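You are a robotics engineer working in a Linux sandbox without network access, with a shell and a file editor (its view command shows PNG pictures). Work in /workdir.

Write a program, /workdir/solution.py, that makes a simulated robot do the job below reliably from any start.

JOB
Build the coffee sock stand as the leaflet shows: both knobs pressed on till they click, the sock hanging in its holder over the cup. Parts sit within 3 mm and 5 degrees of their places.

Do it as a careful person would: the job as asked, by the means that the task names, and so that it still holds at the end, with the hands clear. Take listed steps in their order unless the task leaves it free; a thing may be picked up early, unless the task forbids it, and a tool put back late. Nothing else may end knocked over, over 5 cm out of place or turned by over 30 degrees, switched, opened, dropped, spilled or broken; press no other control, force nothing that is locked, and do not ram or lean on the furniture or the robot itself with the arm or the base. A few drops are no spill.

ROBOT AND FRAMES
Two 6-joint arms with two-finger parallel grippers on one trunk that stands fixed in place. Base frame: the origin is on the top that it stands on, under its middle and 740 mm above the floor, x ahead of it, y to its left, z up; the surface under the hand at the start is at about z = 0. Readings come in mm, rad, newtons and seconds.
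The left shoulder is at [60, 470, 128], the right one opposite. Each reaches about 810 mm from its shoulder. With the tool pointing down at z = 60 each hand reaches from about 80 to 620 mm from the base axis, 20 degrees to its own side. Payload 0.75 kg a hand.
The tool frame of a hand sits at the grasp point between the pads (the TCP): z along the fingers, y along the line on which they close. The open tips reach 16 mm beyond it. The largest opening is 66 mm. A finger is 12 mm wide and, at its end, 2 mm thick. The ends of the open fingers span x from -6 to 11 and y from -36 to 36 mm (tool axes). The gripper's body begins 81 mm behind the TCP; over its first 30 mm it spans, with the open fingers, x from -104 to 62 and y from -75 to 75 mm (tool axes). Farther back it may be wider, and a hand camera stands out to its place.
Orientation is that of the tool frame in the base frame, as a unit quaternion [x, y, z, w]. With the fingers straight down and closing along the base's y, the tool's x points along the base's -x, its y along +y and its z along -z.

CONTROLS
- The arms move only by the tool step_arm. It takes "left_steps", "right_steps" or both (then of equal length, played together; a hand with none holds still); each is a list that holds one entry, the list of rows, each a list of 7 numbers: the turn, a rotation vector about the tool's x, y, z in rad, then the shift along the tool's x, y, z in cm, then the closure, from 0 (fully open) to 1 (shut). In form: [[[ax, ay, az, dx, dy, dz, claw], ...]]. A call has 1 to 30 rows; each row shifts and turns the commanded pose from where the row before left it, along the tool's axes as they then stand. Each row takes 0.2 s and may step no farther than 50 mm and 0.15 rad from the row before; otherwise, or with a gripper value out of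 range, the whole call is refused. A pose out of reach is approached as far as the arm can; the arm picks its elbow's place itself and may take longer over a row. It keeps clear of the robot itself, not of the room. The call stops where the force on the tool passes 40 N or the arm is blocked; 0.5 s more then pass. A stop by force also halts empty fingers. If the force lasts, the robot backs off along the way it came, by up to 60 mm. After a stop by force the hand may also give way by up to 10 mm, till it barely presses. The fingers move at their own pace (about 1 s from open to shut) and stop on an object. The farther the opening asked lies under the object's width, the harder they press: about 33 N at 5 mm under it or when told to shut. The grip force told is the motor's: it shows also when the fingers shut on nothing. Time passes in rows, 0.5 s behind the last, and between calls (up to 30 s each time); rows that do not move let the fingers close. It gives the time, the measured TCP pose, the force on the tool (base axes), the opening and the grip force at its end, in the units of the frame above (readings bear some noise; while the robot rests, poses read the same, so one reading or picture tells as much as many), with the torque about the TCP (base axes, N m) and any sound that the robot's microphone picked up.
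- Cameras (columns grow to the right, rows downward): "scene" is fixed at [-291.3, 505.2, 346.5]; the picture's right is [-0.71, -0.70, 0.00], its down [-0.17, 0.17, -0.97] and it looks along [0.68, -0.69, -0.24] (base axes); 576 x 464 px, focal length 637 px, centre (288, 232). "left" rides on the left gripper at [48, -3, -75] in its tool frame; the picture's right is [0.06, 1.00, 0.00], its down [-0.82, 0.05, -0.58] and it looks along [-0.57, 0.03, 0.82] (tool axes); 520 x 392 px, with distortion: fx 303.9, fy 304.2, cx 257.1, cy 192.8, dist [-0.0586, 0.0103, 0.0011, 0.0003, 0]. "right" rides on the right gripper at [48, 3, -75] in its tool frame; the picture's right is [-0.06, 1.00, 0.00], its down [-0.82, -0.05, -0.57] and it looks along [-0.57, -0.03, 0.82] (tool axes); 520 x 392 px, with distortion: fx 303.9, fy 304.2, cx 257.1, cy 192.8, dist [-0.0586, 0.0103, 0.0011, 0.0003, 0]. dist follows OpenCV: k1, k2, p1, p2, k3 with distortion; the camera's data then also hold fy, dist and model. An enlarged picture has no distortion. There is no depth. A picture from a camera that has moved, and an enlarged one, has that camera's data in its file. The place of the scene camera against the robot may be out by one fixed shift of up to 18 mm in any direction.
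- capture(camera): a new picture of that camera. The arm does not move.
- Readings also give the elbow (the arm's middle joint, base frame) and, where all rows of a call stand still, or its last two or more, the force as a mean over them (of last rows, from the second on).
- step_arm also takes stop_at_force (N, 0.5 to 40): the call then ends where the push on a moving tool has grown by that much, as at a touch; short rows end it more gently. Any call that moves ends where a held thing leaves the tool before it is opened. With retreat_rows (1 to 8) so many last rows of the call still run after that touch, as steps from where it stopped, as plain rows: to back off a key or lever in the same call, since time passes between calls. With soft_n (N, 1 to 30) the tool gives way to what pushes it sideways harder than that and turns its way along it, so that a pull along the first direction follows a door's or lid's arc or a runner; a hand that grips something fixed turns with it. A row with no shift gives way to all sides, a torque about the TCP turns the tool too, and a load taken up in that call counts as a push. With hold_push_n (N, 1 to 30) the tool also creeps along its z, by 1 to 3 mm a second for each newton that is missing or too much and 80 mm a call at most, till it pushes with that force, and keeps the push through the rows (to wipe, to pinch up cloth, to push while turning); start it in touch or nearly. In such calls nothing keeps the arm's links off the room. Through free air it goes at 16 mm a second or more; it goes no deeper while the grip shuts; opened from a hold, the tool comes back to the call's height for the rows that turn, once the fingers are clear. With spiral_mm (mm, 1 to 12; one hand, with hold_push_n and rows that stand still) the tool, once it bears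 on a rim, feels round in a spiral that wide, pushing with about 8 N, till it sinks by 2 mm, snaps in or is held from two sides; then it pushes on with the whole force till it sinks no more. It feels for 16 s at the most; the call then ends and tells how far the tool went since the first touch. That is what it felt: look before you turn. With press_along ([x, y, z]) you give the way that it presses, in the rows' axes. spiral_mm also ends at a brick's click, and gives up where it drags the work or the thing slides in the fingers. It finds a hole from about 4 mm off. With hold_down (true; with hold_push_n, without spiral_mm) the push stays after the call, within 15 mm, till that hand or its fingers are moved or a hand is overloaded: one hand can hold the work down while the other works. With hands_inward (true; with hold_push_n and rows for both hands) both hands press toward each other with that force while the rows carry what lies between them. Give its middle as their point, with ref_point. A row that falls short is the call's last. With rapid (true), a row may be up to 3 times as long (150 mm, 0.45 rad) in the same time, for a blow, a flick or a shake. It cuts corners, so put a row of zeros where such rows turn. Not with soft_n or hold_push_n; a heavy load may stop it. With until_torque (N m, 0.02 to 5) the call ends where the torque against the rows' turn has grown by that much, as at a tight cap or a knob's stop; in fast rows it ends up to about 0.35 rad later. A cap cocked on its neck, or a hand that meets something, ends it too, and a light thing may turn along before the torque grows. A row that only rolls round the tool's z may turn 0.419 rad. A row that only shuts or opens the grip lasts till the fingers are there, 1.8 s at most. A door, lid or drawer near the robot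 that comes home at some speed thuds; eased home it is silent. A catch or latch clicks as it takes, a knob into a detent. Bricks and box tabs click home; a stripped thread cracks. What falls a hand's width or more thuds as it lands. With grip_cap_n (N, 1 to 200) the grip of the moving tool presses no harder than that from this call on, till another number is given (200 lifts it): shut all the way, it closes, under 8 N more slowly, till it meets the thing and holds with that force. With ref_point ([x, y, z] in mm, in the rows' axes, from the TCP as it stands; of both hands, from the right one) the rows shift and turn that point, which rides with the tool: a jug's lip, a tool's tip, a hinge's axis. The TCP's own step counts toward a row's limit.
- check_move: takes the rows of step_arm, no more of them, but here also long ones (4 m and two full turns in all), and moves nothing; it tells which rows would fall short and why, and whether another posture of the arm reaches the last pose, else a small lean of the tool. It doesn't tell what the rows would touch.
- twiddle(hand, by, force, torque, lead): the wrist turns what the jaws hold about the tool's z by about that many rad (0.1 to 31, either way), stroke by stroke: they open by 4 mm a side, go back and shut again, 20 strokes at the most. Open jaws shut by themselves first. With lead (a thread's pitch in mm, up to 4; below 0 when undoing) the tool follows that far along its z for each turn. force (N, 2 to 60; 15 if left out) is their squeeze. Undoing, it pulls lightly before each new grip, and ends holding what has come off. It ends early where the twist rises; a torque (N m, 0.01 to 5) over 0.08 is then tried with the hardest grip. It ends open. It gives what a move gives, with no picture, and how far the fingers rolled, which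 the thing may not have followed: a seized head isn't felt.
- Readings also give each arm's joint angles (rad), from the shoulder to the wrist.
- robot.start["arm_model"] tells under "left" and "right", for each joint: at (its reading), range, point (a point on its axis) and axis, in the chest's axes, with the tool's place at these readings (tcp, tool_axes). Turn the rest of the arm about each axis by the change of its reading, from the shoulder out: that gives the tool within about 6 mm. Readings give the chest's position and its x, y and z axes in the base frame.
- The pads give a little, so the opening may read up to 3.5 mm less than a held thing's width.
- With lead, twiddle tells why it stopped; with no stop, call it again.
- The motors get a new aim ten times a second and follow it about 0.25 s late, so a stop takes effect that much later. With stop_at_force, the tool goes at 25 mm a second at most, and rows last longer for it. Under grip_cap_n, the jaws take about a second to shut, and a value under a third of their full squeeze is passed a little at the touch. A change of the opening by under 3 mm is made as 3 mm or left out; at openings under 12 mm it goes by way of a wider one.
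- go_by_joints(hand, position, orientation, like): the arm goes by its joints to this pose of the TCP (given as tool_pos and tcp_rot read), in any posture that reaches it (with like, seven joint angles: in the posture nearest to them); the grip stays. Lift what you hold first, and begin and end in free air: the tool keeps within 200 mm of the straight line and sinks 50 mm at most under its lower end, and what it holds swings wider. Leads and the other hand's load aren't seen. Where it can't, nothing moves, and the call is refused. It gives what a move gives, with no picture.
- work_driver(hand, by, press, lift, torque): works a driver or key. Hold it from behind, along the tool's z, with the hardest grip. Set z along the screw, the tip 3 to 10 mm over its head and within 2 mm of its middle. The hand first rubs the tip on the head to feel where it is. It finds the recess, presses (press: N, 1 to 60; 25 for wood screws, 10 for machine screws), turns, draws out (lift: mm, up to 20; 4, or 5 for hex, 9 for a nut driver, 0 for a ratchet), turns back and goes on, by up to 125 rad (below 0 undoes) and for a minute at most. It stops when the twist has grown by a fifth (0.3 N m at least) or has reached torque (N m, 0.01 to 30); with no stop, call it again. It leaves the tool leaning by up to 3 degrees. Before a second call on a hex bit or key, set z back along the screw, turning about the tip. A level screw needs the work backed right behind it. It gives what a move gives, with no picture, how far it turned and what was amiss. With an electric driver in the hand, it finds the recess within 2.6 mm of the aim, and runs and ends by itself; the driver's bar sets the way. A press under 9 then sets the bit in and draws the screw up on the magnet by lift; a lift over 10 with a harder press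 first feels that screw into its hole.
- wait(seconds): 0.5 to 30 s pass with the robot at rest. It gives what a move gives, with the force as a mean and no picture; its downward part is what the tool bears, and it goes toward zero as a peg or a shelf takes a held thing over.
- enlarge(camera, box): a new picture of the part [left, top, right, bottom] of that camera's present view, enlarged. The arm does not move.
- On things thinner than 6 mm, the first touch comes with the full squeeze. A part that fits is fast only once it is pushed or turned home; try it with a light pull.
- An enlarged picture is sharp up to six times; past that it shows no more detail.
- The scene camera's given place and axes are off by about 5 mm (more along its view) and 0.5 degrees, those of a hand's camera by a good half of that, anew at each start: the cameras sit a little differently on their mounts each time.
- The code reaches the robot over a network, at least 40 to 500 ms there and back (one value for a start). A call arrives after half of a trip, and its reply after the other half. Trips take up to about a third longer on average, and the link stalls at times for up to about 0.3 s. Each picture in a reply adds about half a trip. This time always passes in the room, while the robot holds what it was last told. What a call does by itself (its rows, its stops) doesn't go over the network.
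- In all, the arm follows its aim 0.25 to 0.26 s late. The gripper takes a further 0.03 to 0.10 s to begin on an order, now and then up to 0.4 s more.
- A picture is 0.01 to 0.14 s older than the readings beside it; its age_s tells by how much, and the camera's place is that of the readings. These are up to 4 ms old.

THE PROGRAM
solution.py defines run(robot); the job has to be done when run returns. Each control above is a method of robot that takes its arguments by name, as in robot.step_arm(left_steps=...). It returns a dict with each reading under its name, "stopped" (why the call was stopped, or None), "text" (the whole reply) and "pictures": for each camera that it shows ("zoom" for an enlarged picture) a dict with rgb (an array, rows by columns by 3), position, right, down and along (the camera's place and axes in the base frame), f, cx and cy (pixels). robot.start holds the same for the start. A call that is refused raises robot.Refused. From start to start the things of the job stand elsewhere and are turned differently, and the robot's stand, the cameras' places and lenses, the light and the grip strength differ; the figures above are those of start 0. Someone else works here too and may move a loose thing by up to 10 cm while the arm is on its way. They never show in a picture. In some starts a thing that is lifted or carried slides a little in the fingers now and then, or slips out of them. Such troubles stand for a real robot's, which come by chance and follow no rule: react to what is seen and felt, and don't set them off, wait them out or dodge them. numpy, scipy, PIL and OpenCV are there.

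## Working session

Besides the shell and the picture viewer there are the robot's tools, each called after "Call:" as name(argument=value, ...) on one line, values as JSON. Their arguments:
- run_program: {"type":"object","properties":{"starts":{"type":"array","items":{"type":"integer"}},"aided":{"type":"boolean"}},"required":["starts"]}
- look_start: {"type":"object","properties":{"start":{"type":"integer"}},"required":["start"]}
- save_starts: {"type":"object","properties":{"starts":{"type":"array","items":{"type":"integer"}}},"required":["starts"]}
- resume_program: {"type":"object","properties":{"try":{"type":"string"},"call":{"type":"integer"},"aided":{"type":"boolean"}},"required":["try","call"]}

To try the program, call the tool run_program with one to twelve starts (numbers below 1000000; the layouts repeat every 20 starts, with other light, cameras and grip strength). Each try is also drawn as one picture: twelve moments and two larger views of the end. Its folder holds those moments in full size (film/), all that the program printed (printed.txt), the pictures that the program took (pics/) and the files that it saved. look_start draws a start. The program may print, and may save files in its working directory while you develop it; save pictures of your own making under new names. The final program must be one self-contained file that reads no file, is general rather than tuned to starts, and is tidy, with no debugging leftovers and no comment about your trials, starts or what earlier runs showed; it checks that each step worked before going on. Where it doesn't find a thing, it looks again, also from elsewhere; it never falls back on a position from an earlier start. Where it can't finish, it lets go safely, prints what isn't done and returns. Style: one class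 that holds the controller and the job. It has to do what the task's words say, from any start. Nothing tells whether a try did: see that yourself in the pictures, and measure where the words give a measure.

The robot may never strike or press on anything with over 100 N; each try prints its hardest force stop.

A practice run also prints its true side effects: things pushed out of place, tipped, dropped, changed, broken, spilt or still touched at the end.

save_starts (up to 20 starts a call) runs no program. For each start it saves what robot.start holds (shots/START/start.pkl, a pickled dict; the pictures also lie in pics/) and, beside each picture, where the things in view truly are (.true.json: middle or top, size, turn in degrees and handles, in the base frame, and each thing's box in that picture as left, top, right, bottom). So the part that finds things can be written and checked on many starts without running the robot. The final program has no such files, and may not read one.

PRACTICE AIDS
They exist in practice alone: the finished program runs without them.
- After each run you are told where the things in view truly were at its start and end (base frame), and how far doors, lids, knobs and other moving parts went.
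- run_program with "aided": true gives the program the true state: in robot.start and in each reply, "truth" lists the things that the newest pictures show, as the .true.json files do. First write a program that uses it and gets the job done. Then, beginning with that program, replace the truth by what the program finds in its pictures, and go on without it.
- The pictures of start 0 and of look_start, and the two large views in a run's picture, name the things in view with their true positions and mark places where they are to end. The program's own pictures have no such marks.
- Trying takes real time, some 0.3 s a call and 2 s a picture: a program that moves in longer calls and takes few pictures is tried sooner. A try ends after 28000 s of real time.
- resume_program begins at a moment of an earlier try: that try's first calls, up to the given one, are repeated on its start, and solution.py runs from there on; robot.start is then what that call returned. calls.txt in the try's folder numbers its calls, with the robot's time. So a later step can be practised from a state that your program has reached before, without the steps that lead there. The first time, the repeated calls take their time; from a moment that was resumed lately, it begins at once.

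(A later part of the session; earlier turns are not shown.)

```bash
cd /workdir/work; cat src/80_job.py; cat harness.py x_all.py x_res.py mk.sh res.sh
```

```text
    # ----- the job -----

    def place(self, seat):
        """Where a part is to rest: its place on the base, shifted as the parts that guide it are."""
        base = upright(self.base.pose) @ pose(yaw=0 if abs(wrap(yaw_of(self.base.pose) - WORK_TURN)) < 90 else 180)
        goal, guides = base @ seat.pose, [each for each in seat.on if each.name == seat.on[0].name and each.seat]
        for guide in guides:
            level = UP * (seat.pose[2, 3] - guide.seat.pose[2, 3])
            goal = shifted(goal, (carry(guide.pose, level) - carry(base @ guide.seat.pose, level)) / len(guides))
        return goal

    def misfit(self, thing, seat):
        """How far a thing is beside and over its place (mm), and how far it leans and is turned (degrees)."""
        off = inverse(self.place(seat)) @ self.where(thing)
        spin = 0.0 if thing.spins == AROUND else abs(wrap(yaw_of(off), 360 / len(thing.spins)))
        return Bag(beside=np.hypot(off[0, 3], off[1, 3]), over=np.max((carry(off, seat.keys) - seat.keys)[:, 2]),
                   lean=tilt_of(off), spin=spin)

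    def sits(self, thing, seat, leniency=1.0):
        misfit = self.misfit(thing, seat)
        return max(misfit.beside / seat.leeway, misfit.over / 2.8, misfit.lean / 4, misfit.spin / 3) < leniency

    def zone(self, thing, seat, frames):
        """The points that matter of a part in these poses and of what it is to rest on."""
        points = np.vstack([carry(frame, thing.skin) for frame in frames] + [self.outline(each) for each in seat.on])
        return points[np.linalg.norm(points[:, None] - carry(self.place(seat), seat.keys), axis=2).min(1) < seat.zone]

    def inspect(self, thing, seat, leniency=1.0):
        """Measures a part against what it rests on, with each free hand's camera; true if it sits well."""
        seen = False
        self.loosen(thing, 1, 1, 1, 2)
        for arm in self.free_arms(thing.pose[:3, 3]):
            self.park(self.other(arm))
            zone = self.zone(thing, seat, [thing.pose])
            if self.take_view(arm, zone, [thing, *seat.on], seat.distance, seat.dip + 10, self.bearing(arm, seat)):
                picture = self.picture(arm, around(zone, 10))
                seen |= [self.follow(arm, each, [picture]) for each in (*seat.on, thing)][-1]
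        return seen and self.sits(thing, seat, leniency)

    def bearing(self, arm, seat):
        """From how far aside this hand is to look at a place: along the handle, if the part has one."""
        place = self.place(seat)
        return wrap(yaw_of(place) - heading(place[:3, 3] - arm.shoulder), 180) if seat.pose[0, 1] else 0.0

    def line_up(self, arm, seat, goal, zone):
        """Brings the load just over its place, with the other hand looking on from two sides."""
        thing, eye, zoom = arm.load, self.other(arm), around(zone, 10)
        view, bearing = (eye, zone, [thing, *seat.on], seat.distance, seat.dip), self.bearing(eye, seat)
        self.take_view(*view, -20 * np.sign(bearing), keep_off=35)
        seen = any([self.watch(hand, seat.on, zoom) for hand in (eye, arm)])
        if not seen or not all(each is self.base or self.sits(each, each.seat, 2.5) for each in seat.on):
            self.stand_in_doubt = True
            raise RuntimeError(f"the place for the {thing.name} is not as it should be")
        self.glide(arm, goal(thing.entry + HOVER), 8)
        for hand in (arm, eye):
            self.watch(hand, [*seat.on, thing], zoom)
        if self.take_view(*view, bearing, keep_off=35, anew=True):
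            self.watch(eye, [*seat.on, thing], zoom)
        self.feed(arm, goal(thing.entry), carry(thing.pose, seat.keys), -6, 6)

    def insert(self, arm, seat, goal, zone):
        """Lowers the load into its place, first just past the rim; true if it is seen to have gone in.
        Where the other hand loses sight of it, its own hand has to see it all the more clearly."""
        thing, eye, zoom = arm.load, self.other(arm), around(zone, 10)
        self.line_up(arm, seat, goal, zone)
        wariness = 0.14 if self.watch(eye, [thing], zoom) else 0.0

        def seen_below(height):
            self.loosen(thing, 0.3, 1.0, 0.3, 0.3)
            seen = self.watch(eye, [thing], zoom) or self.watch(arm, [thing], zoom, wariness)
            return seen and self.misfit(thing, seat).over < height

        self.feed(arm, goal(thing.entry), carry(thing.pose, seat.keys), min(thing.entry - 0.5, 8), seat.push)
        if not seen_below(max(thing.entry - 3.5, 4)) or self.misfit(thing, seat).beside > 5.5:
            return False
        to_go = self.misfit(thing, seat).over - seat.loose
        if to_go < 4:
            return True
        if to_go > 8:
            self.glide(arm, goal(seat.loose + 1), 4)
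        self.sink(arm, self.misfit(thing, seat).over - seat.loose + 1.5, 5)
        return seen_below(seat.loose + 6)

    def lift_off(self, arm, seat, goal):
        """Raises a load that has landed on a rim. It is straightened first, for cocked it would
        take the part beneath it along."""
        thing = arm.load
        self.relax(arm)
        for _ in range(3):
            misfit = self.misfit(thing, seat)
            if misfit.lean < 3 or misfit.beside > 8:
                break
            self.glide(arm, goal(misfit.over + 3), 4)
            self.look(arm, thing)
        self.glide(arm, shifted(self.tool(arm), (thing.entry + 25 - self.misfit(thing, seat).over) * UP), 8)

    def seat_load(self, arm, seat, spin):
        """Puts the load into its place and lets it go; if it lands on a rim, lifts it and aims anew."""
        thing, eye = arm.load, self.other(arm)

        def over(height):
            return shifted(self.place(seat) @ pose(yaw=spin), height * UP)

        def goal(height):
            return over(height) @ inverse(thing.pose)

        self.travel(arm, goal(seat.rise))
        for _ in range(6):
            if not self.check_hold(arm):
                return self.put_back(arm)
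            zone = self.zone(thing, seat, [over(0), over(thing.entry + HOVER)])
            if self.insert(arm, seat, goal, zone):
                break
            self.lift_off(arm, seat, goal)
        else:
            raise RuntimeError(f"the {thing.name} does not go into its place")
        self.let_go(arm, over(seat.loose))
        self.loosen(thing, 0.5, 2, 1, 1)
        self.watch(eye, seat.on, around(zone, 10))
        if self.watch(eye, [thing], around(zone, 10)) and not seat.loose and self.sits(thing, seat):
            thing.seat = seat

    def awaits_press(self, thing, seat):
        misfit = self.misfit(thing, seat)
        return seat.loose and misfit.beside < 4 and misfit.over < thing.entry - 2 and misfit.lean < 12

    def pick_up(self, thing, seat):
        """Takes a part with a grasp that brings it to its place, or else sets it down better turned."""
        goals = [self.place(seat) @ pose(yaw=spin) for spin in thing.spins]
        plan = self.plan(thing, thing.pose, goals, seat.rise)
        first = self.stop_over(thing, goals, seat.rise) if plan.cost > 7 else Bag(total=np.inf)
        if first.total + 2 < plan.cost:
            self.take(first.arm, thing, first.hold)
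            self.set_down(first.arm, first.goal)
        elif plan.cost < np.inf:
            self.take(plan.arm, thing, plan.hold)
        else:
            raise RuntimeError(f"no way to take the {thing.name} to its place")

    def bring(self, arm, seat):
        """Takes the load to its place, or puts it back if it no longer sits in the hand so that it gets there."""
        thing = arm.load
        tools = {spin: self.place(seat) @ pose(yaw=spin) @ inverse(thing.pose) for spin in thing.spins}
        cost, spin = min((min(effort(arm, tool, seat.rise), 99) + min(self.risk(arm, thing, tool, seat.rise), 15), spin)
                         for spin, tool in tools.items())
        if cost < 99:
            self.seat_load(arm, seat, spin)
        else:
            self.put_back(arm)

    def install(self, thing, seat):
        """One try at bringing a part to its place, from wherever it is."""
        for arm in self.arms:
            if arm.load and arm.load is not thing:
                self.put_back(arm)
        if not thing.arm:
            self.locate(thing)
            if self.misfit(thing, seat).beside < 8 and self.inspect(thing, seat) and not seat.loose:
                thing.seat = seat
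            elif not self.awaits_press(thing, seat):
                self.heard = ""
                self.pick_up(thing, seat)
        if thing.arm:
            self.bring(thing.arm, seat)
        if self.awaits_press(thing, seat):
            self.press_home(thing, seat)
        for arm in self.arms:
            self.park(arm)

    def board_gap(self, frame):
        """How far the base would be from the boards if it stood there."""
        points = carry(frame, self.base.skin) * [1, 1, 0] + UP * BOARD_TOP / 2
        return min(distances(board.shape, board.pose, points).min() for board in self.boards)

    def set_base(self, base, seat):
        """One try at sliding the base between the boards, to where both hands reach all round it."""
        if base.arm:
            self.lower(base.arm, pose(self.where(base)[:3, 3] * [1, 1, 0], yaw=yaw_of(self.where(base))))
        self.locate(base)
        start = pose(base.pose[:3, 3] * [1, 1, 0], yaw=yaw_of(base.pose))
        yaw = yaw_of(start) + wrap(WORK_TURN - yaw_of(start), 180)
        goal = max((pose((WORK_AHEAD, y, 0), yaw=yaw) for y in range(-160, 161, 5)), key=self.board_gap)
        if np.abs(carry(start, base.skin) - carry(goal, base.skin)).max() < 18:
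            base.seat = seat
            return
        vias = [start[:3, 3], *(goal[:3, 3] + (x, y, 0) for x in (0, -40, 40, 80, 120) for y in range(-30, 31, 10))]
        routes = [[start, pose(via, start[:3, :3]), pose(via, goal[:3, :3]), goal] for via in vias]

        def cost(route):
            frames = [frame for a, b in zip(route, route[1:]) for frame in line(a, b, 20.0)]
            return sum(0.5 + max(0.0, 12 - self.board_gap(frame)) ** 2 / 20 for frame in frames)

        route = min(routes, key=cost)
        plan = self.plan(base, base.pose, [goal], base.lift)
        if plan.cost == np.inf:
            raise RuntimeError("no way to move the base")
        self.take(plan.arm, base, plan.hold)
        for last, stop in zip(route, route[1:]):
            if not np.allclose(last, stop):
                self.glide(plan.arm, shifted(stop, base.lift * UP) @ plan.hold, 12)
                self.loosen(base, 2, 2, 2, 6)
                self.check_hold(plan.arm)
        self.lower(plan.arm, goal)

    def check_stand(self):
        """Finds the base anew, and sees whether the parts on it are still in their places."""
        parts = [thing for thing, _ in self.steps[1:] if thing.seat]
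        before = self.place(self.steps[0][1])
        self.loosen(self.base, 3, 0.5, 0.3, 2)
        self.locate(self.base)
        move = self.place(self.steps[0][1]) @ inverse(before)
        for thing in parts:
            self.suppose(thing, move @ thing.pose, slack=3, height=1, lean=1, spin=3)
        covered = {id(each) for thing in parts for each in thing.seat.on}
        for thing in parts:
            if id(thing) not in covered and not thing.seat.loose and not self.inspect(thing, thing.seat, 1.3):
                thing.seat = None
        if not parts:
            self.base.seat = None
        self.stand_in_doubt = False

    def leaflet(self):
        """The leaflet's steps: each part with its place on the base and what it rests on."""
        def seat(place, on, rise, zone, keys=((0, 0, 0),), yaw=0.0, **special):
            usual = dict(push=8.0, leeway=3.5, loose=0.0, distance=220.0, dip=35.0)
            return Bag(pose=pose(place, yaw=yaw), on=on, rise=rise, zone=zone, keys=np.array(keys, float),
                       **{**usual, **special})

        top, ends = BASE_TOP + POST_SHOULDER, (SPAN, -SPAN)
        return [(self.base, seat((0, 0, 0), [], 0, 0)),
                *((post, seat((x, 0, BASE_TOP), [self.base], 43, 70, [(0, 0, -TENON)]))
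                  for post, x in zip(self.posts, ends)),
                (self.cup, seat((0, 0, BASE_TOP), [self.base], 31, 85, yaw=HANDLE_TURN, push=4.5, dip=50)),
                (self.holder, seat((0, 0, top), self.posts, 50, 52, [(x, 0, 0) for x in ends], distance=250, dip=38)),
                *((knob, seat((x, 0, top + HOLDER_THICK), [post, self.holder], 38, 52, loose=2.0, distance=190, dip=24))
                  for knob, post, x in zip(self.knobs, self.posts, ends)),
                (self.sock, seat((0, 0, top + HOLDER_THICK), [self.holder], 122, 105, yaw=HANDLE_TURN,
                                 push=4.0, leeway=1.8, distance=250))]

    def attempt(self, step, *details):
        """Runs a step; true if it went without a mishap. After one, the arms are brought to order."""
        try:
            step(*details)
            return True
        except (RuntimeError, self.robot.Refused) as trouble:
            print(f"Mishap: {trouble}")
            if step != self.recover:
                self.attempt(self.recover)
            return False

    def build(self):
        """Works through the leaflet, always at the first step that is not done, and checks the whole at the end."""
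        for arm in self.arms:
            self.attempt(self.stand_back, arm)
        if not any(self.attempt(self.survey) for _ in range(3)):
            return
        self.steps = self.leaflet()
        while left := [(thing, seat) for thing, seat in self.steps if not thing.seat]:
            thing, seat = left[0]
            thing.tries += 1
            if thing.tries > 10:
                return
            if self.stand_in_doubt:
                self.attempt(self.check_stand)
            else:
                self.attempt(self.set_base if thing is self.base else self.install, thing, seat)
            if all(thing.seat for thing, _ in self.steps):
                self.attempt(self.check_stand)

    def finish(self):
        """Puts down whatever is still held, brings the hands clear, and tells how the job stands."""
        for arm in self.arms:
            for _ in range(2):
                if arm.load:
                    self.attempt(self.put_back, arm)
            for step in (self.lower, self.let_go):
                if arm.load:
                    self.attempt(step, arm, arm.load.home)
        for arm in self.arms:
            self.attempt(self.park, arm)
        undone = [thing.name for thing in self.things if not thing.carries and not thing.seat]
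        print("Not done: " + ", ".join(undone) + " not in place." if undone else "The stand is built.")


def run(robot):
    builder = StandBuilder(robot)
    builder.build()
    builder.finish()

# ======================= development harness =======================
import sys, pickle, time, traceback, json
np.set_printoptions(precision=1,suppress=True,linewidth=220)
LOG=open('log.txt','w',buffering=1)
def P(*a): print(*a,file=LOG)
def truth_poses(things):
    out={}
    for t in things or []:
        if 'size' not in t: continue
        c=np.array(t['centre'],float); n=t['name']; y=t['yaw']
        if n=='sock stand base': out['base']=pose(c-[0,0,18],yaw=y)
        if n=='turned post': out.setdefault('posts',[]).append(pose(c-[0,0,91],yaw=y))
        if n=='post knob': out.setdefault('knobs',[]).append(pose(c-[0,0,13.8],yaw=y))
        if n=='sock holder': out['holder']=pose(c-[0,0,6],yaw=y)
        if n=='little enamel cup': out['cup']=pose(c-[0,0,29]-18.5*direction(y),yaw=y)
        if n=='coffee sock': out['sock']=pose(c+[0,0,39]-33.5*direction(y),yaw=y)
        if n=='post board': out['pboard']=pose(c*[1,1,0],yaw=y)
        if n=='sock board': out['sboard']=pose(c*[1,1,0],yaw=y)
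    return out
def fmt(T): return '(%.1f %.1f %.1f) y%.1f t%.1f'%(*T[:3,3],yaw_of(T),tilt_of(T))
class Spy:
    def __init__(s,robot): s.r=robot; s.start=robot.start; s.n=0; s.all=[]; s.truth=robot.start.get('truth')
    def __getattr__(s,name):
        if name=='Refused': return s.r.Refused
        def call(**kw):
            r=getattr(s.r,name)(**kw); s.n+=1
            if r.get('truth'): s.truth=r['truth']; s.all.append((s.n,r['truth']))
            return r
        return call
class Dev(StandBuilder):
    keep=True
    def __init__(s,robot): s.kept=[]; s.sent=[]; super().__init__(Spy(robot))
    def measure(s,arm,thing,pictures,*a,**k):
        t=time.time(); before=s.where(thing); d=s.doubt(arm,thing); ok=super().measure(arm,thing,pictures,*a,**k); f=s.fit
        tr=[ (x['centre'],x['yaw'],x['tilt']) for x in s.robot.truth or [] if thing.name.split()[0] in x['name'] and 'size' in x and 'board' not in x['name'] and np.linalg.norm(np.array(x['centre'][:2])-s.where(thing)[:2,3])<45 and (thing.name.split()[0]!='post' or 'knob' not in x['name']) and (thing.name!='sock' or 'coffee' in x['name'])]
        off=getattr(f,'off',np.zeros(6))
        P('#%d %s %s %s s%.2f n%d sl%.0f su%.0f'%(s.robot.n,arm.name[0].upper(),thing.name,'ok' if ok else 'FAIL',f.support,f.count,d.slack,getattr(f,'surprise',-1)),np.degrees(off[:3]),off[3:],'->',fmt(s.where(thing)),*['T(%d %d %d %d %d)'%(*c,y,tl) for c,y,tl in tr])
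        ims=[]
        for v in f.views:
            im=np.ascontiguousarray(v.rgb[:,:,::-1].clip(0,255).astype('uint8')); i=0
            for e in getattr(f,'found',[]):
                n=len(e.pixels)
                if e.view is v:
                    for p,g in zip(e.pixels,f.good[i:i+n]): cv2.circle(im,tuple((p*16).astype(int)),10,(0,255,0) if g else (255,0,255),-1,cv2.LINE_AA,4)
                i+=n
            ims.append(im)
        cv2.imwrite('m%03d_%s_%s.jpg'%(s.robot.n,arm.name[0],thing.name.replace(' ','')),np.hstack(ims))
        if s.keep: s.kept.append(dict(read={a.name:a.read for a in s.arms},n=s.robot.n,arm=arm.name,name=thing.name,pics=pictures,cam=f.views[0].frame,before=before,fit=f.pose,after=s.where(thing),ok=ok,support=f.support,tool={a.name:s.tool(a) for a in s.arms},width={a.name:a.width for a in s.arms},held=bool(thing.arm)))
        return ok
    def update(s,slopes,miss,noise):
        su=miss@np.linalg.solve(slopes@s.cover@slopes.T+noise,miss)
        if len(miss)==6: s.fit.surprise,s.fit.off=su,miss
        else: P('LAY su%.0f'%su,np.degrees(miss[:2]),'%.1f'%miss[2])
        return super().update(slopes,miss,noise)
    def send(s,arm,aims,**o):
        try: super().send(arm,aims,**o)
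        finally:
            r=s.reply; s.sent.append((arm.name,arm.aim.copy(),arm.read.copy(),arm.force.copy(),r[arm.name+'_wrist_torque'],chain(arm,arm.read)))
            if not getattr(s,'told',0) and 'click' in r['text']: s.told=1; P(r['text'])
            extra=[(k,v) for k,v in r.items() if not k.startswith(('left','right','chest','time','truth','pictures','text','stopped'))]
            P('  #%d t%.0f %s %d %s'%(s.robot.n,r['time_s'],arm.name[0],len(aims),'<'.join([f.name for f in traceback.extract_stack()[::-1] if f.name not in('send','steer')][:1])),s.tool(arm)[:3,3],'lag',((arm.aim-arm.read)*1000).round().astype(int),'F',arm.force.round().astype(int),'w',arm.width,extra or '',o or '','STOP '+str(r['stopped']) if r['stopped'] else '')
    def spot(s,arm,thing,picture,*a):
        t=time.time(); s.views=getattr(s,'views',[])
        if not any(v['pic'] is picture for v in s.views):
            s.views.append(dict(pic=picture,arm=arm.name,n=s.robot.n,cam=s.tool(arm)@arm.mount,tool={a.name:s.tool(a) for a in s.arms},width={a.name:a.width for a in s.arms})); cv2.imwrite('v%03d.png'%s.robot.n,picture['rgb'][:,:,::-1])
        thing.score=0; super().spot(arm,thing,picture,*a); P('SPOT',thing.name,thing.found,'score %.2f %.1fs'%(thing.score,time.time()-t))
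    def misfit(s,thing,seat):
        m=super().misfit(thing,seat); off=carry(s.where(thing),seat.keys)-carry(s.place(seat),seat.keys)
        P('MISFIT',thing.name,{k:round(float(v),1) for k,v in vars(m).items()},off.ravel()); return m
    def plan(s,thing,*a,**k):
        t=time.time(); p=super().plan(thing,*a,**k)
        if traceback.extract_stack()[-2].name=='stop_over': return p
        if p.cost<np.inf:
            d=lambda T:'az %.0f dip %.0f'%(heading(T[:3,2]),np.degrees(np.arcsin(np.clip(-T[2,2],-1,1))))
            P('PLAN',thing.name,p.arm.name,'cost %.1f'%p.cost,d(a[0]@p.hold),arm_angles(p.arm,a[0]@p.hold),d(p.goal@p.hold),arm_angles(p.arm,p.goal@p.hold),'%.1fs'%(time.time()-t))
        else: P('PLAN',thing.name,'none','%.1fs'%(time.time()-t))
        return p
    def attempt(s,step,*a):
        n=sum(bool(t.seat) for t in s.things)
        if step.__name__=='recover':
            try: step()
            except (RuntimeError,s.robot.Refused) as e: P('TROUBLE in recover',e)
            return
        if step.__name__ not in('park','stand_back'): s.save('%d'%s.robot.n,n)
        def wrapped(*a):
            try: step(*a)
            except (RuntimeError,s.robot.Refused):
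                P('TROUBLE',traceback.format_exc().strip().split('\n')[-1].replace('RuntimeError: ','').replace('; the commanded pose is now the measured one',''),'>'.join([f.name for f in traceback.extract_tb(sys.exc_info()[2])][1:])); raise
        return super().attempt(wrapped,*a)
    def save(s,tag,n):
        d={k:v for k,v in vars(s).items() if k not in('robot','kept','sent','fit','reply','views')}
        pickle.dump(d,open('state_%s.pkl'%tag,'wb')); P('=== SAVED',n,'call',s.robot.n)
    def state(s):
        for a in s.arms: P(a.name,'offset',np.degrees(a.offset),'wob',np.degrees(a.wobble),'sh',a.shoulder,'mount',a.mount[:3,3])
        for t in s.things: P('   ',t.name,fmt(s.where(t)))
    def finish(s):
        super().finish(); s.state()
        pickle.dump(s.robot.all,open('truth.pkl','wb')); P('DONE' if s.steps and all(t.seat for t,_ in s.steps) else 'NOT DONE')
        pickle.dump(s.sent,open('sent.pkl','wb')); pickle.dump(getattr(s,'views',[]),open('views.pkl','wb'))
        if s.keep: pickle.dump(s.kept,open('kept.pkl','wb'))
def run(robot):
    s=Dev(robot)
    try: s.build()
    except Exception: P(traceback.format_exc()); print(traceback.format_exc()[-150:])
    s.finish()
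def run(robot):
    s=Dev.__new__(Dev); s.kept=[]; s.sent=[]; s.robot=Spy(robot)
    vars(s).update(pickle.load(open(STATE,'rb')))
    s.robot.n=CALL; s.heard=''
    for t in s.things:
        rest=getattr(t,'rest',None); vars(t).update(vars(KINDS[t.name])); t.skin=skin(t.shape); t.tries=0
    s.steps=s.leaflet()
    for t,seat in s.steps:
        if t.seat: t.seat=seat
    s.note(robot.start); s.survey=Bag; s.stand_back=id
    del_survey=Dev.save
    def save(tag,n):
        d={k:v for k,v in vars(s).items() if k not in('robot','kept','sent','fit','reply','views','survey','save','stand_back')}
        pickle.dump(d,open('state_%s.pkl'%tag,'wb')); P('=== SAVED',n,'call',s.robot.n)
    s.save=save
    try: s.build()
    except KeyError as e: P(traceback.format_exc()); print('KeyError',e)
    except Exception: P(traceback.format_exc()); print(traceback.format_exc()[-400:])
    s.finish()
cd /workdir/work; cat src/*.py harness.py "$@" > ../solution.py; python -c "compile(open('/workdir/solution.py').read(),'s','exec')"
# usage: res.sh RUN CALL
cd /workdir/work
echo "STATE='/workdir/runs/$1/state_$2.pkl'; CALL=$2" > x_tmp.py
sh mk.sh x_tmp.py ${3:-x_res.py}
```

```bash
cd /workdir/work; tail -42 ../solution.py; diff <(cat src/*.py) <(head -n $(cat src/*.py | wc -l) ../solution.py) && echo same
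```

```text
        def wrapped(*a):
            try: step(*a)
            except (RuntimeError,s.robot.Refused):
                P('TROUBLE',traceback.format_exc().strip().split('\n')[-1].replace('RuntimeError: ','').replace('; the commanded pose is now the measured one',''),'>'.join([f.name for f in traceback.extract_tb(sys.exc_info()[2])][1:])); raise
        return super().attempt(wrapped,*a)
    def save(s,tag,n):
        d={k:v for k,v in vars(s).items() if k not in('robot','kept','sent','fit','reply','views')}
        pickle.dump(d,open('state_%s.pkl'%tag,'wb')); P('=== SAVED',n,'call',s.robot.n)
    def state(s):
        for a in s.arms: P(a.name,'offset',np.degrees(a.offset),'wob',np.degrees(a.wobble),'sh',a.shoulder,'mount',a.mount[:3,3])
        for t in s.things: P('   ',t.name,fmt(s.where(t)))
    def finish(s):
        super().finish(); s.state()
        pickle.dump(s.robot.all,open('truth.pkl','wb')); P('DONE' if s.steps and all(t.seat for t,_ in s.steps) else 'NOT DONE')
        pickle.dump(s.sent,open('sent.pkl','wb')); pickle.dump(getattr(s,'views',[]),open('views.pkl','wb'))
        if s.keep: pickle.dump(s.kept,open('kept.pkl','wb'))
STATE='/workdir/runs/031_start129/state_536.pkl'; CALL=536
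STOP='holder'
_install=StandBuilder.install
def install(self,thing,seat):
    if thing.name==STOP: raise KeyError('end')
    _install(self,thing,seat)
StandBuilder.install=install
def run(robot):
    s=Dev.__new__(Dev); s.kept=[]; s.sent=[]; s.robot=Spy(robot)
    vars(s).update(pickle.load(open(STATE,'rb')))
    s.robot.n=CALL; s.heard=''
    for t in s.things:
        rest=getattr(t,'rest',None); vars(t).update(vars(KINDS[t.name])); t.skin=skin(t.shape); t.tries=0
    s.steps=s.leaflet()
    for t,seat in s.steps:
        if t.seat: t.seat=seat
    s.note(robot.start); s.survey=Bag; s.stand_back=id
    del_survey=Dev.save
    def save(tag,n):
        d={k:v for k,v in vars(s).items() if k not in('robot','kept','sent','fit','reply','views','survey','save','stand_back')}
        pickle.dump(d,open('state_%s.pkl'%tag,'wb')); P('=== SAVED',n,'call',s.robot.n)
    s.save=save
    try: s.build()
    except KeyError as e: P(traceback.format_exc()); print('KeyError',e)
    except Exception: P(traceback.format_exc()); print(traceback.format_exc()[-400:])
    s.finish()
same
```

Call:
resume_program(try="031_start129", call=536, aided=true)

```text
start 129: the program ran to its end; ended at 1218 s after 353 calls; force stops 0; side effects: none; picture: runs/033_start129/film.png
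truly, at the start (base frame, mm): sock stand base middle [315.0, -45.0, 18.0], turned 137.0 degrees; turned post middle [400.0, 245.0, 121.0], turned -90.0 degrees; turned post middle [400.0, 170.0, 121.0], turned -90.0 degrees; sock holder middle [306.0, -313.0, 26.0], turned -80.0 degrees; coffee sock middle [417.0, -281.0, 71.0], turned -80.0 degrees; little enamel cup middle [295.0, 146.0, 39.0], turned -90.0 degrees; post knob middle [354.0, 144.0, 24.0], turned -4.0 degrees; post knob middle [305.0, 250.0, 24.0], turned 105.0 degrees; post board middle [340.0, 190.0, 15.0], turned -90.0 degrees; sock board middle [360.0, -303.0, 55.0], turned -80.0 degrees; sock stand leaflet middle [645.0, -43.0, 133.0], turned -81.0 degrees
truly, at the end (base frame, mm): sock stand base middle [236.0, -73.0, 18.0], turned -163.0 degrees; turned post middle [164.0, -95.0, 121.0], turned -154.0 degrees; turned post middle [308.0, -52.0, 121.0], turned -173.0 degrees; sock holder middle [305.0, -146.0, 31.0], turned 107.0 degrees; coffee sock middle [417.0, -281.0, 71.0], turned -80.0 degrees; little enamel cup middle [247.0, -86.0, 59.0], turned -49.0 degrees; post knob middle [354.0, 144.0, 24.0], turned -4.0 degrees; post knob middle [305.0, 250.0, 24.0], turned 105.0 degrees; sock board middle [360.0, -303.0, 55.0], turned -80.0 degrees; post board middle [340.0, 190.0, 15.0], turned -90.0 degrees
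Mishap: the holder has slipped out of the fingers
Mishap: the cup is no longer where it was
Mishap: the cup is no longer where it was
KeyError 'end'
Not done: holder, sock, knob, knob not in place.
```

```bash
cd /workdir/work; grep -E "TROUBLE|PLAN|SPOT|SAVED|LAY|MISFIT" ../runs/033_start129/log.txt | cut -c1-190 | head -90
```

```text
=== SAVED 3 call 536
=== SAVED 3 call 536
=== SAVED 3 call 536
=== SAVED 3 call 536
MISFIT post {'beside': 2.1, 'over': 1.5, 'lean': 0.6, 'spin': 0.0} [-0.9  2.   1.5]
=== SAVED 2 call 545
TROUBLE the holder has slipped out of the fingers install>install>put_back>set_down>check_hold
=== SAVED 2 call 556
MISFIT post {'beside': 4.4, 'over': 12.8, 'lean': 2.3, 'spin': 0.0} [ 3.7 -2.4 12.8]
MISFIT post {'beside': 7.3, 'over': 6.8, 'lean': 1.1, 'spin': 0.0} [-0.2  7.7  6.8]
MISFIT post {'beside': 7.3, 'over': 6.8, 'lean': 1.1, 'spin': 0.0} [-0.2  7.7  6.8]
PLAN post right cost 0.0 az 78 dip 54 [ 1.3 -1.6  1.8  0.1  0.7 -0.1] az 78 dip 55 [ 1.3 -1.6  1.9  0.1  0.7 -0.1] 0.1s
MISFIT post {'beside': 0.3, 'over': 10.0, 'lean': 2.9, 'spin': 0.0} [-0.2 -0.9 10. ]
MISFIT post {'beside': 0.3, 'over': 10.0, 'lean': 2.9, 'spin': 0.0} [-0.2 -0.9 10. ]
MISFIT post {'beside': 0.3, 'over': 10.0, 'lean': 2.9, 'spin': 0.0} [-0.2 -0.9 10. ]
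MISFIT post {'beside': 1.2, 'over': -0.6, 'lean': 0.4, 'spin': 0.0} [ 0.5  0.9 -0.6]
MISFIT post {'beside': 1.7, 'over': -0.0, 'lean': 0.3, 'spin': 0.0} [ 0.7  1.5 -0. ]
MISFIT post {'beside': 0.9, 'over': -0.6, 'lean': 0.2, 'spin': 0.0} [ 0.5  0.8 -0.6]
MISFIT post {'beside': 0.9, 'over': -0.6, 'lean': 0.2, 'spin': 0.0} [ 0.5  0.8 -0.6]
=== SAVED 3 call 620
MISFIT cup {'beside': 1.7, 'over': -0.8, 'lean': 0.8, 'spin': 7.1} [-1.3  1.1 -0.8]
MISFIT cup {'beside': 0.7, 'over': 0.2, 'lean': 0.5, 'spin': 8.0} [-0.7  0.3  0.2]
MISFIT cup {'beside': 0.7, 'over': 0.2, 'lean': 0.5, 'spin': 8.0} [-0.7  0.3  0.2]
PLAN cup right cost 5.5 az 100 dip 48 [ 0.9 -1.2  1.8  1.   0.7 -1.6] az 93 dip 48 [ 0.9 -1.3  1.9  1.   0.6 -1.5] 1.9s
TROUBLE the cup is no longer where it was install>install>pick_up>take
=== SAVED 3 call 645
MISFIT cup {'beside': 1.0, 'over': 0.5, 'lean': 0.4, 'spin': 7.3} [-0.9  0.4  0.5]
MISFIT cup {'beside': 1.0, 'over': 0.7, 'lean': 0.5, 'spin': 6.9} [-1.   0.3  0.7]
MISFIT cup {'beside': 1.0, 'over': 0.7, 'lean': 0.5, 'spin': 6.9} [-1.   0.3  0.7]
PLAN cup right cost 4.8 az 99 dip 48 [ 0.9 -1.2  1.8  1.   0.7 -1.6] az 93 dip 48 [ 0.9 -1.3  1.9  1.   0.6 -1.5] 1.8s
TROUBLE the cup is no longer where it was install>install>pick_up>take
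=== SAVED 3 call 670
MISFIT cup {'beside': 1.2, 'over': 0.7, 'lean': 0.6, 'spin': 6.3} [-1.1  0.4  0.7]
MISFIT cup {'beside': 0.8, 'over': 1.4, 'lean': 2.2, 'spin': 6.3} [-0.8 -0.1  1.4]
MISFIT cup {'beside': 0.8, 'over': 1.4, 'lean': 2.2, 'spin': 6.3} [-0.8 -0.1  1.4]
PLAN cup right cost 4.3 az 100 dip 46 [ 0.8 -1.2  1.9  1.   0.7 -1.6] az 93 dip 48 [ 0.9 -1.3  1.9  1.   0.6 -1.5] 1.8s
MISFIT cup {'beside': 0.7, 'over': 5.3, 'lean': 1.6, 'spin': 0.5} [-0.7  0.   5.3]
MISFIT cup {'beside': 2.2, 'over': 4.4, 'lean': 2.0, 'spin': 0.4} [-2.1 -0.7  4.4]
MISFIT cup {'beside': 2.2, 'over': 4.4, 'lean': 2.0, 'spin': 0.4} [-2.1 -0.7  4.4]
MISFIT cup {'beside': 0.6, 'over': 7.4, 'lean': 2.0, 'spin': 0.7} [0.3 0.5 7.4]
MISFIT cup {'beside': 0.8, 'over': 7.2, 'lean': 2.3, 'spin': 0.9} [-0.6  0.6  7.2]
MISFIT cup {'beside': 0.8, 'over': 7.2, 'lean': 2.3, 'spin': 0.9} [-0.6  0.6  7.2]
MISFIT cup {'beside': 1.0, 'over': 6.0, 'lean': 2.0, 'spin': 0.9} [-0. -1.  6.]
MISFIT cup {'beside': 1.3, 'over': 5.8, 'lean': 2.3, 'spin': 0.8} [-0.6 -1.1  5.8]
MISFIT cup {'beside': 1.3, 'over': 5.8, 'lean': 2.3, 'spin': 0.8} [-0.6 -1.1  5.8]
MISFIT cup {'beside': 0.2, 'over': 5.1, 'lean': 1.5, 'spin': 0.3} [ 0.2 -0.1  5.1]
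MISFIT cup {'beside': 0.9, 'over': 4.8, 'lean': 1.8, 'spin': 0.4} [-0.3 -0.9  4.8]
MISFIT cup {'beside': 0.9, 'over': 4.8, 'lean': 1.8, 'spin': 0.4} [-0.3 -0.9  4.8]
MISFIT cup {'beside': 1.3, 'over': 4.5, 'lean': 1.9, 'spin': 0.5} [ 0.5 -1.2  4.5]
MISFIT cup {'beside': 0.8, 'over': 5.0, 'lean': 2.0, 'spin': 0.5} [ 0.4 -0.7  5. ]
MISFIT cup {'beside': 0.8, 'over': 5.0, 'lean': 2.0, 'spin': 0.5} [ 0.4 -0.7  5. ]
MISFIT cup {'beside': 0.7, 'over': 0.3, 'lean': 1.9, 'spin': 0.1} [-0.1 -0.6  0.3]
MISFIT cup {'beside': 0.7, 'over': 0.3, 'lean': 1.9, 'spin': 0.1} [-0.1 -0.6  0.3]
MISFIT cup {'beside': 0.7, 'over': 0.3, 'lean': 1.9, 'spin': 0.1} [-0.1 -0.6  0.3]
MISFIT cup {'beside': 0.9, 'over': -0.9, 'lean': 0.3, 'spin': 0.5} [-0.8  0.4 -0.9]
MISFIT cup {'beside': 0.9, 'over': -0.9, 'lean': 0.3, 'spin': 0.5} [-0.8  0.4 -0.9]
=== SAVED 4 call 889
```

View /workdir/runs/033_start129/film.png

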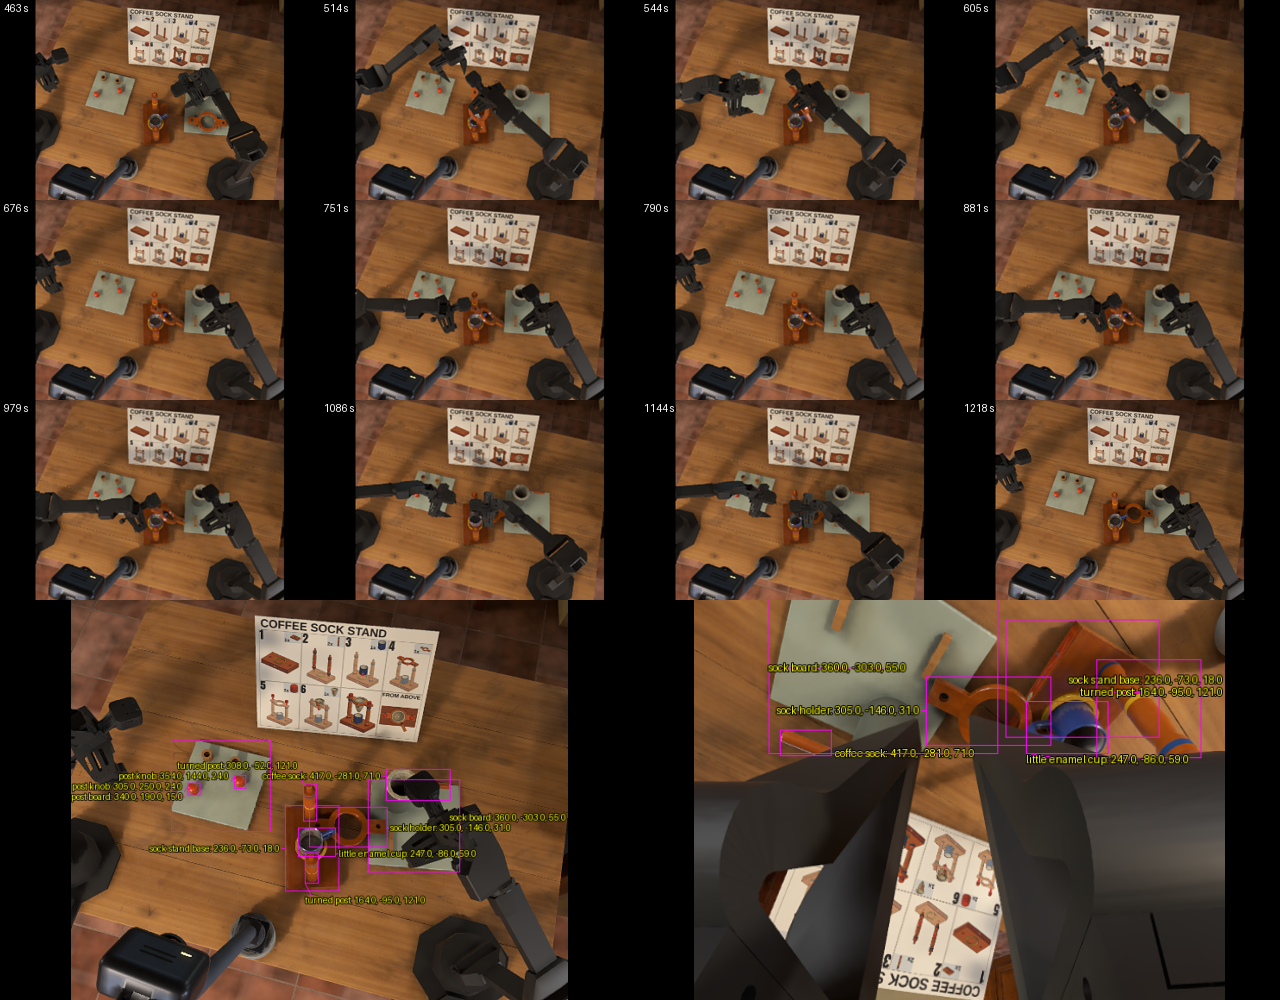

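```bash
cd /workdir/work; cat x_e3.py; (echo "STOP='knob'"; cat x_e3.py x_res.py) > x_tmp2.py; sh res.sh 031_start117 412 x_tmp2.py; grep -E "TROUBLE|SAVED" ../runs/031_start117/log.txt | cut -c1-160
```

```text
_install=StandBuilder.install
def install(self,thing,seat):
    if thing.name==STOP: raise KeyError('end')
    _install(self,thing,seat)
StandBuilder.install=install
=== SAVED 0 call 6
=== SAVED 0 call 38
=== SAVED 0 call 69
=== SAVED 1 call 73
=== SAVED 2 call 134
=== SAVED 3 call 194
=== SAVED 4 call 249
TROUBLE the place for the holder is not seen install>bring>seat_load>insert>line_up
=== SAVED 4 call 404
=== SAVED 3 call 412
```

Call:
resume_program(try="031_start117", call=412, aided=true)

```text
start 117: the program ran to its end; ended at 800 s after 155 calls; force stops 0; side effects: none; picture: runs/034_start117/film.png
truly, at the start (base frame, mm): sock stand base middle [355.0, -28.0, 18.0], turned -167.0 degrees; turned post middle [408.0, 230.0, 121.0], turned -98.0 degrees; turned post middle [398.0, 156.0, 121.0], turned -98.0 degrees; sock holder middle [286.0, -290.0, 26.0], turned -95.0 degrees; coffee sock middle [402.0, -289.0, 71.0], turned -95.0 degrees; little enamel cup middle [300.0, 143.0, 39.0], turned 76.0 degrees; post knob middle [286.0, 257.0, 24.0], turned -98.0 degrees; post knob middle [343.0, 249.0, 24.0], turned -98.0 degrees; post board middle [342.0, 184.0, 15.0], turned -98.0 degrees; sock board middle [341.0, -295.0, 55.0], turned -95.0 degrees; sock stand leaflet middle [674.0, -76.0, 133.0], turned -99.0 degrees
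truly, at the end (base frame, mm): sock stand base middle [232.0, -53.0, 18.0], turned -162.0 degrees; turned post middle [160.0, -76.0, 121.0], turned -150.0 degrees; turned post middle [303.0, -29.0, 121.0], turned 16.0 degrees; sock holder middle [232.0, -52.0, 211.0], turned 18.0 degrees; coffee sock middle [402.0, -289.0, 71.0], turned -95.0 degrees; little enamel cup middle [244.0, -65.0, 59.0], turned -48.0 degrees; post knob middle [286.0, 256.0, 24.0], turned -97.0 degrees; post knob middle [344.0, 249.0, 24.0], turned -97.0 degrees; sock board middle [341.0, -295.0, 55.0], turned -95.0 degrees; post board middle [343.0, 184.0, 15.0], turned -97.0 degrees
KeyError 'end'
Not done: sock, knob, knob not in place.
```

```bash
cd /workdir/work; grep -E "TROUBLE|PLAN|SPOT|SAVED|LAY|MISFIT" ../runs/034_start117/log.txt | cut -c1-190 | head -50; grep -E "post" ../runs/034_start117/log.txt | head -8 | cut -c1-200
```

```text
=== SAVED 3 call 412
=== SAVED 3 call 412
=== SAVED 3 call 412
=== SAVED 3 call 412
MISFIT post {'beside': 1.4, 'over': 0.4, 'lean': 0.4, 'spin': 0.0} [-0.8  1.3  0.4]
MISFIT cup {'beside': 1.2, 'over': 0.7, 'lean': 0.6, 'spin': 1.4} [-0.2  1.2  0.7]
=== SAVED 3 call 421
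SPOT post True score 0.15 11.0s
LAY su1 [5.7 2.5] -11.5
MISFIT post {'beside': 25.0, 'over': 34.0, 'lean': 96.5, 'spin': 0.0} [-6.   5.1 34. ]
MISFIT post {'beside': 25.0, 'over': 34.0, 'lean': 96.5, 'spin': 0.0} [-6.   5.1 34. ]
PLAN post left cost 4.2 az -30 dip 47 [-1.3 -1.3  2.3  1.5  0.5  1.8] az -116 dip 25 [-0.8 -1.   1.3 -1.2  1.1  1.7] 0.3s
MISFIT post {'beside': 0.9, 'over': 11.3, 'lean': 0.8, 'spin': 0.0} [-1.   0.  11.3]
MISFIT post {'beside': 0.9, 'over': 11.3, 'lean': 0.8, 'spin': 0.0} [-1.   0.  11.3]
MISFIT post {'beside': 0.9, 'over': 11.3, 'lean': 0.8, 'spin': 0.0} [-1.   0.  11.3]
MISFIT post {'beside': 1.0, 'over': 2.7, 'lean': 0.0, 'spin': 0.0} [-0.3 -0.9  2.7]
MISFIT post {'beside': 0.2, 'over': 0.2, 'lean': 0.2, 'spin': 0.0} [-0.3 -0.2  0.2]
MISFIT post {'beside': 0.3, 'over': 0.1, 'lean': 0.3, 'spin': 0.0} [-0.4 -0.2  0.1]
MISFIT post {'beside': 0.3, 'over': 0.1, 'lean': 0.3, 'spin': 0.0} [-0.4 -0.2  0.1]
=== SAVED 4 call 506
MISFIT holder {'beside': 247.9, 'over': -186.2, 'lean': 0.4, 'spin': 61.1} [  -2.1 -191.4 -186.2  112.5 -291.9 -186.9]
MISFIT holder {'beside': 247.9, 'over': -186.2, 'lean': 0.4, 'spin': 61.1} [  -2.1 -191.4 -186.2  112.5 -291.9 -186.9]
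PLAN holder right cost 0.3 az -81 dip 75 [ 0.9 -1.4  2.1 -0.2  1.   2.5] az 36 dip 75 [ 1.2 -1.3  1.3 -0.1  1.3  0.5] 0.3s
MISFIT post {'beside': 0.1, 'over': -0.5, 'lean': 0.2, 'spin': 0.0} [ 0.1  0.1 -0.5]
MISFIT post {'beside': 0.8, 'over': -0.1, 'lean': 0.1, 'spin': 0.0} [-0.2  0.8 -0.1]
MISFIT holder {'beside': 2.3, 'over': 16.6, 'lean': 4.6, 'spin': 0.1} [-141.5  -44.9   16.6  143.4   49.    14.6]
MISFIT holder {'beside': 2.3, 'over': 16.6, 'lean': 4.6, 'spin': 0.1} [-141.5  -44.9   16.6  143.4   49.    14.6]
MISFIT holder {'beside': 2.3, 'over': 16.6, 'lean': 4.6, 'spin': 0.1} [-141.5  -44.9   16.6  143.4   49.    14.6]
MISFIT holder {'beside': 2.3, 'over': 0.4, 'lean': 0.2, 'spin': 0.1} [-142.2  -44.8    0.4  142.6   49.5    0. ]
MISFIT holder {'beside': 2.3, 'over': 1.2, 'lean': 0.5, 'spin': 0.1} [-141.3  -45.     1.1  143.6   48.8    1.2]
MISFIT holder {'beside': 0.3, 'over': 0.7, 'lean': 0.2, 'spin': 0.0} [-142.3  -47.3    0.4  142.6   46.7    0.7]
MISFIT holder {'beside': 0.3, 'over': 0.7, 'lean': 0.2, 'spin': 0.0} [-142.3  -47.3    0.4  142.6   46.7    0.7]
=== SAVED 5 call 567
#418 L post ok s0.73 n140 sl12 su1 [-0.1  0.3 -0.3] [-2.5  3.7  1.3] -> (158.8 -75.0 30.3) y-40.3 t0.4 T(160 -76 121 -150 0)
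MISFIT post {'beside': 1.4, 'over': 0.4, 'lean': 0.4, 'spin': 0.0} [-0.8  1.3  0.4]
#442 R post FAIL s0.10 n33 sl14 su-1 [0. 0. 0.] [0. 0. 0.] -> (301.9 -30.8 47.1) y-48.6 t1.4
#442 R post FAIL s0.10 n32 sl14 su-1 [0. 0. 0.] [0. 0. 0.] -> (301.9 -30.8 47.1) y-48.6 t1.4
#442 R post FAIL s0.11 n35 sl23 su-1 [0. 0. 0.] [0. 0. 0.] -> (301.9 -30.8 47.1) y-48.6 t1.4
#442 R post FAIL s0.09 n28 sl23 su-1 [0. 0. 0.] [0. 0. 0.] -> (301.9 -30.8 47.1) y-48.6 t1.4
#445 R post FAIL s0.20 n65 sl14 su-1 [0. 0. 0.] [0. 0. 0.] -> (301.9 -30.8 47.1) y-48.6 t1.4
#445 R post FAIL s0.21 n68 sl14 su-1 [0. 0. 0.] [0. 0. 0.] -> (301.9 -30.8 47.1) y-48.6 t1.4
```

View /workdir/runs/034_start117/film.png

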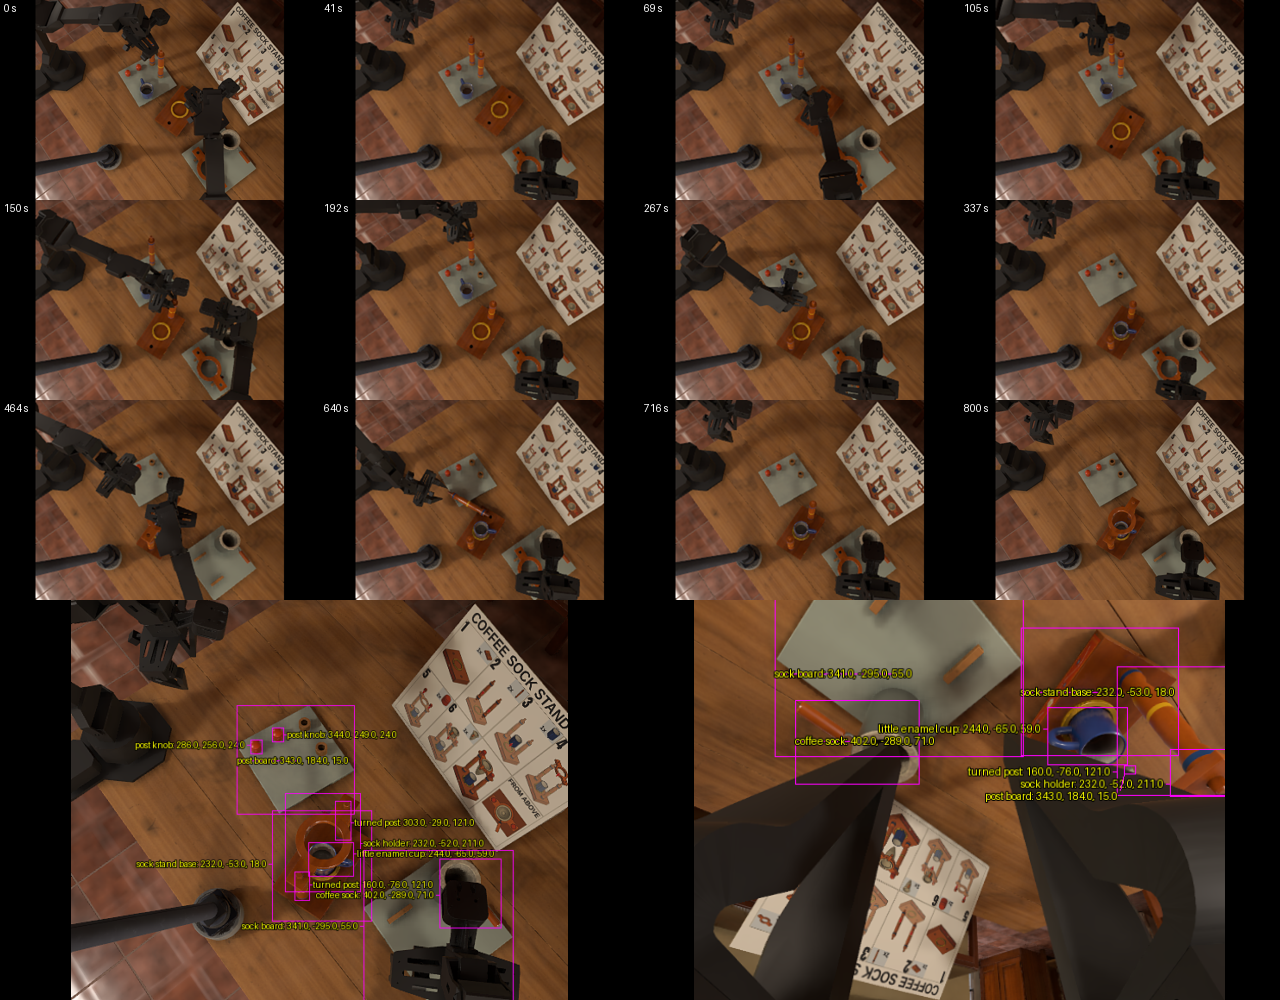

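```bash
cd /workdir/work; for r in ../runs/031_*; do echo $r; grep -E "MISFIT cup|PLAN cup" $r/log.txt | uniq | sed -e "s/MISFIT cup//; s/'//g; s/beside/b/; s/over/o/; s/lean/l/; s/spin/s/" | cut -c1-60 | grep -v "b: [0-9][0-9][0-9]" | cut -d'[' -f1 | tr '\n' ' '; echo; done
```

```text
../runs/031_start110
PLAN cup left cost 2.8 az -129 dip 55   {b: 1.1, o: 1.5, l: 1.9, s: 0.5}   {b: 1.6, o: 0.3, l: 0.2, s: 0.6}   {b: 1.5, o: 1.3, l: 0.2, s: 0.8}  
../runs/031_start113
PLAN cup left cost 2.9 az -131 dip 55   {b: 0.5, o: 0.9, l: 1.7, s: 0.2}   {b: 0.4, o: -0.1, l: 0.4, s: 0.6}   {b: 1.0, o: 1.5, l: 0.3, s: 0.2}  
../runs/031_start114
PLAN cup left cost 2.1 az -165 dip 55   {b: 1.0, o: 1.1, l: 1.0, s: 0.6}   {b: 0.8, o: 0.5, l: 0.4, s: 3.5}   {b: 0.7, o: 1.0, l: 0.5, s: 3.6}   {b: 1.3, o: 1.0, l: 0.8, s: 3.5}  PLAN cup left cost 2.9 az -60 dip 49   {b: 1.1, o: 1.8, l: 1.2, s: 0.5}   {b: 3.0, o: 1.0, l: 0.4, s: 0.6}   {b: 3.3, o: 1.6, l: 0.6, s: 0.3}  
../runs/031_start116
PLAN cup left cost 2.4 az -100 dip 55   {b: 1.4, o: 1.4, l: 1.8, s: 0.7}   {b: 0.9, o: 0.4, l: 0.3, s: 0.6}   {b: 0.9, o: 1.1, l: 0.3, s: 0.7}  
../runs/031_start117
PLAN cup left cost 4.9 az 36 dip 55   {b: 2.0, o: 1.0, l: 1.4, s: 0.5}   {b: 1.3, o: 0.7, l: 0.2, s: 1.1}  
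../runs/031_start118
PLAN cup left cost 2.9 az -130 dip 55   {b: 1.5, o: 0.5, l: 1.2, s: 0.5}   {b: 2.3, o: 1.9, l: 0.5, s: 1.3}   {b: 3.9, o: 2.1, l: 0.7, s: 1.8}  
../runs/031_start119
PLAN cup left cost 3.0 az -150 dip 55   {b: 0.6, o: 0.3, l: 1.2, s: 0.2}   {b: 0.7, o: -0.0, l: 0.1, s: 0.1}   {b: 1.6, o: 1.5, l: 0.1, s: 0.3}  
../runs/031_start125
PLAN cup left cost 2.4 az -100 dip 55   {b: 0.4, o: 1.5, l: 1.6, s: 4.0}   {b: 1.3, o: 0.7, l: 0.4, s: 5.2}   {b: 1.3, o: 0.7, l: 0.3, s: 5.3}   {b: 2.0, o: 1.5, l: 0.2, s: 5.6}  PLAN cup right cost 4.3 az 101 dip 48   {b: 0.4, o: 1.8, l: 1.7, s: 0.4}   {b: 1.3, o: 0.6, l: 0.4, s: 1.4}   {b: 1.5, o: 0.6, l: 0.3, s: 1.5}  
../runs/031_start126
PLAN cup left cost 2.6 az -130 dip 55   {b: 1.4, o: 0.9, l: 1.1, s: 0.1}   {b: 1.1, o: 0.3, l: 0.3, s: 1.5}   {b: 1.7, o: 1.9, l: 0.0, s: 1.6}  
../runs/031_start129
PLAN cup left cost 2.2 az -129 dip 55   {b: 1.0, o: 0.7, l: 1.3, s: 0.3}   {b: 0.6, o: 0.1, l: 0.5, s: 1.2}  
../runs/031_start130
PLAN cup left cost 2.7 az -130 dip 55   {b: 1.2, o: 0.6, l: 1.4, s: 0.3}   {b: 0.9, o: 0.0, l: 0.2, s: 0.2}   {b: 1.4, o: 1.5, l: 0.5, s: 0.2}  
../runs/031_start131
PLAN cup left cost 2.3 az -128 dip 55   {b: 1.1, o: 1.5, l: 1.3, s: 0.3}   {b: 2.0, o: 1.6, l: 0.4, s: 4.0}   {b: 2.2, o: 1.5, l: 0.3, s: 4.0}   {b: 2.4, o: 1.4, l: 0.3, s: 4.2}  PLAN cup left cost 2.6 az -60 dip 48   {b: 6.8, o: 4.0, l: 4.8, s: 3.4}   {b: 6.7, o: 3.9, l: 4.9, s: 3.4}   {b: 1.5, o: 0.7, l: 1.7, s: 0.0}   {b: 2.3, o: 0.8, l: 0.4, s: 0.2}   {b: 3.1, o: 1.6, l: 0.4, s: 0.4}  
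```

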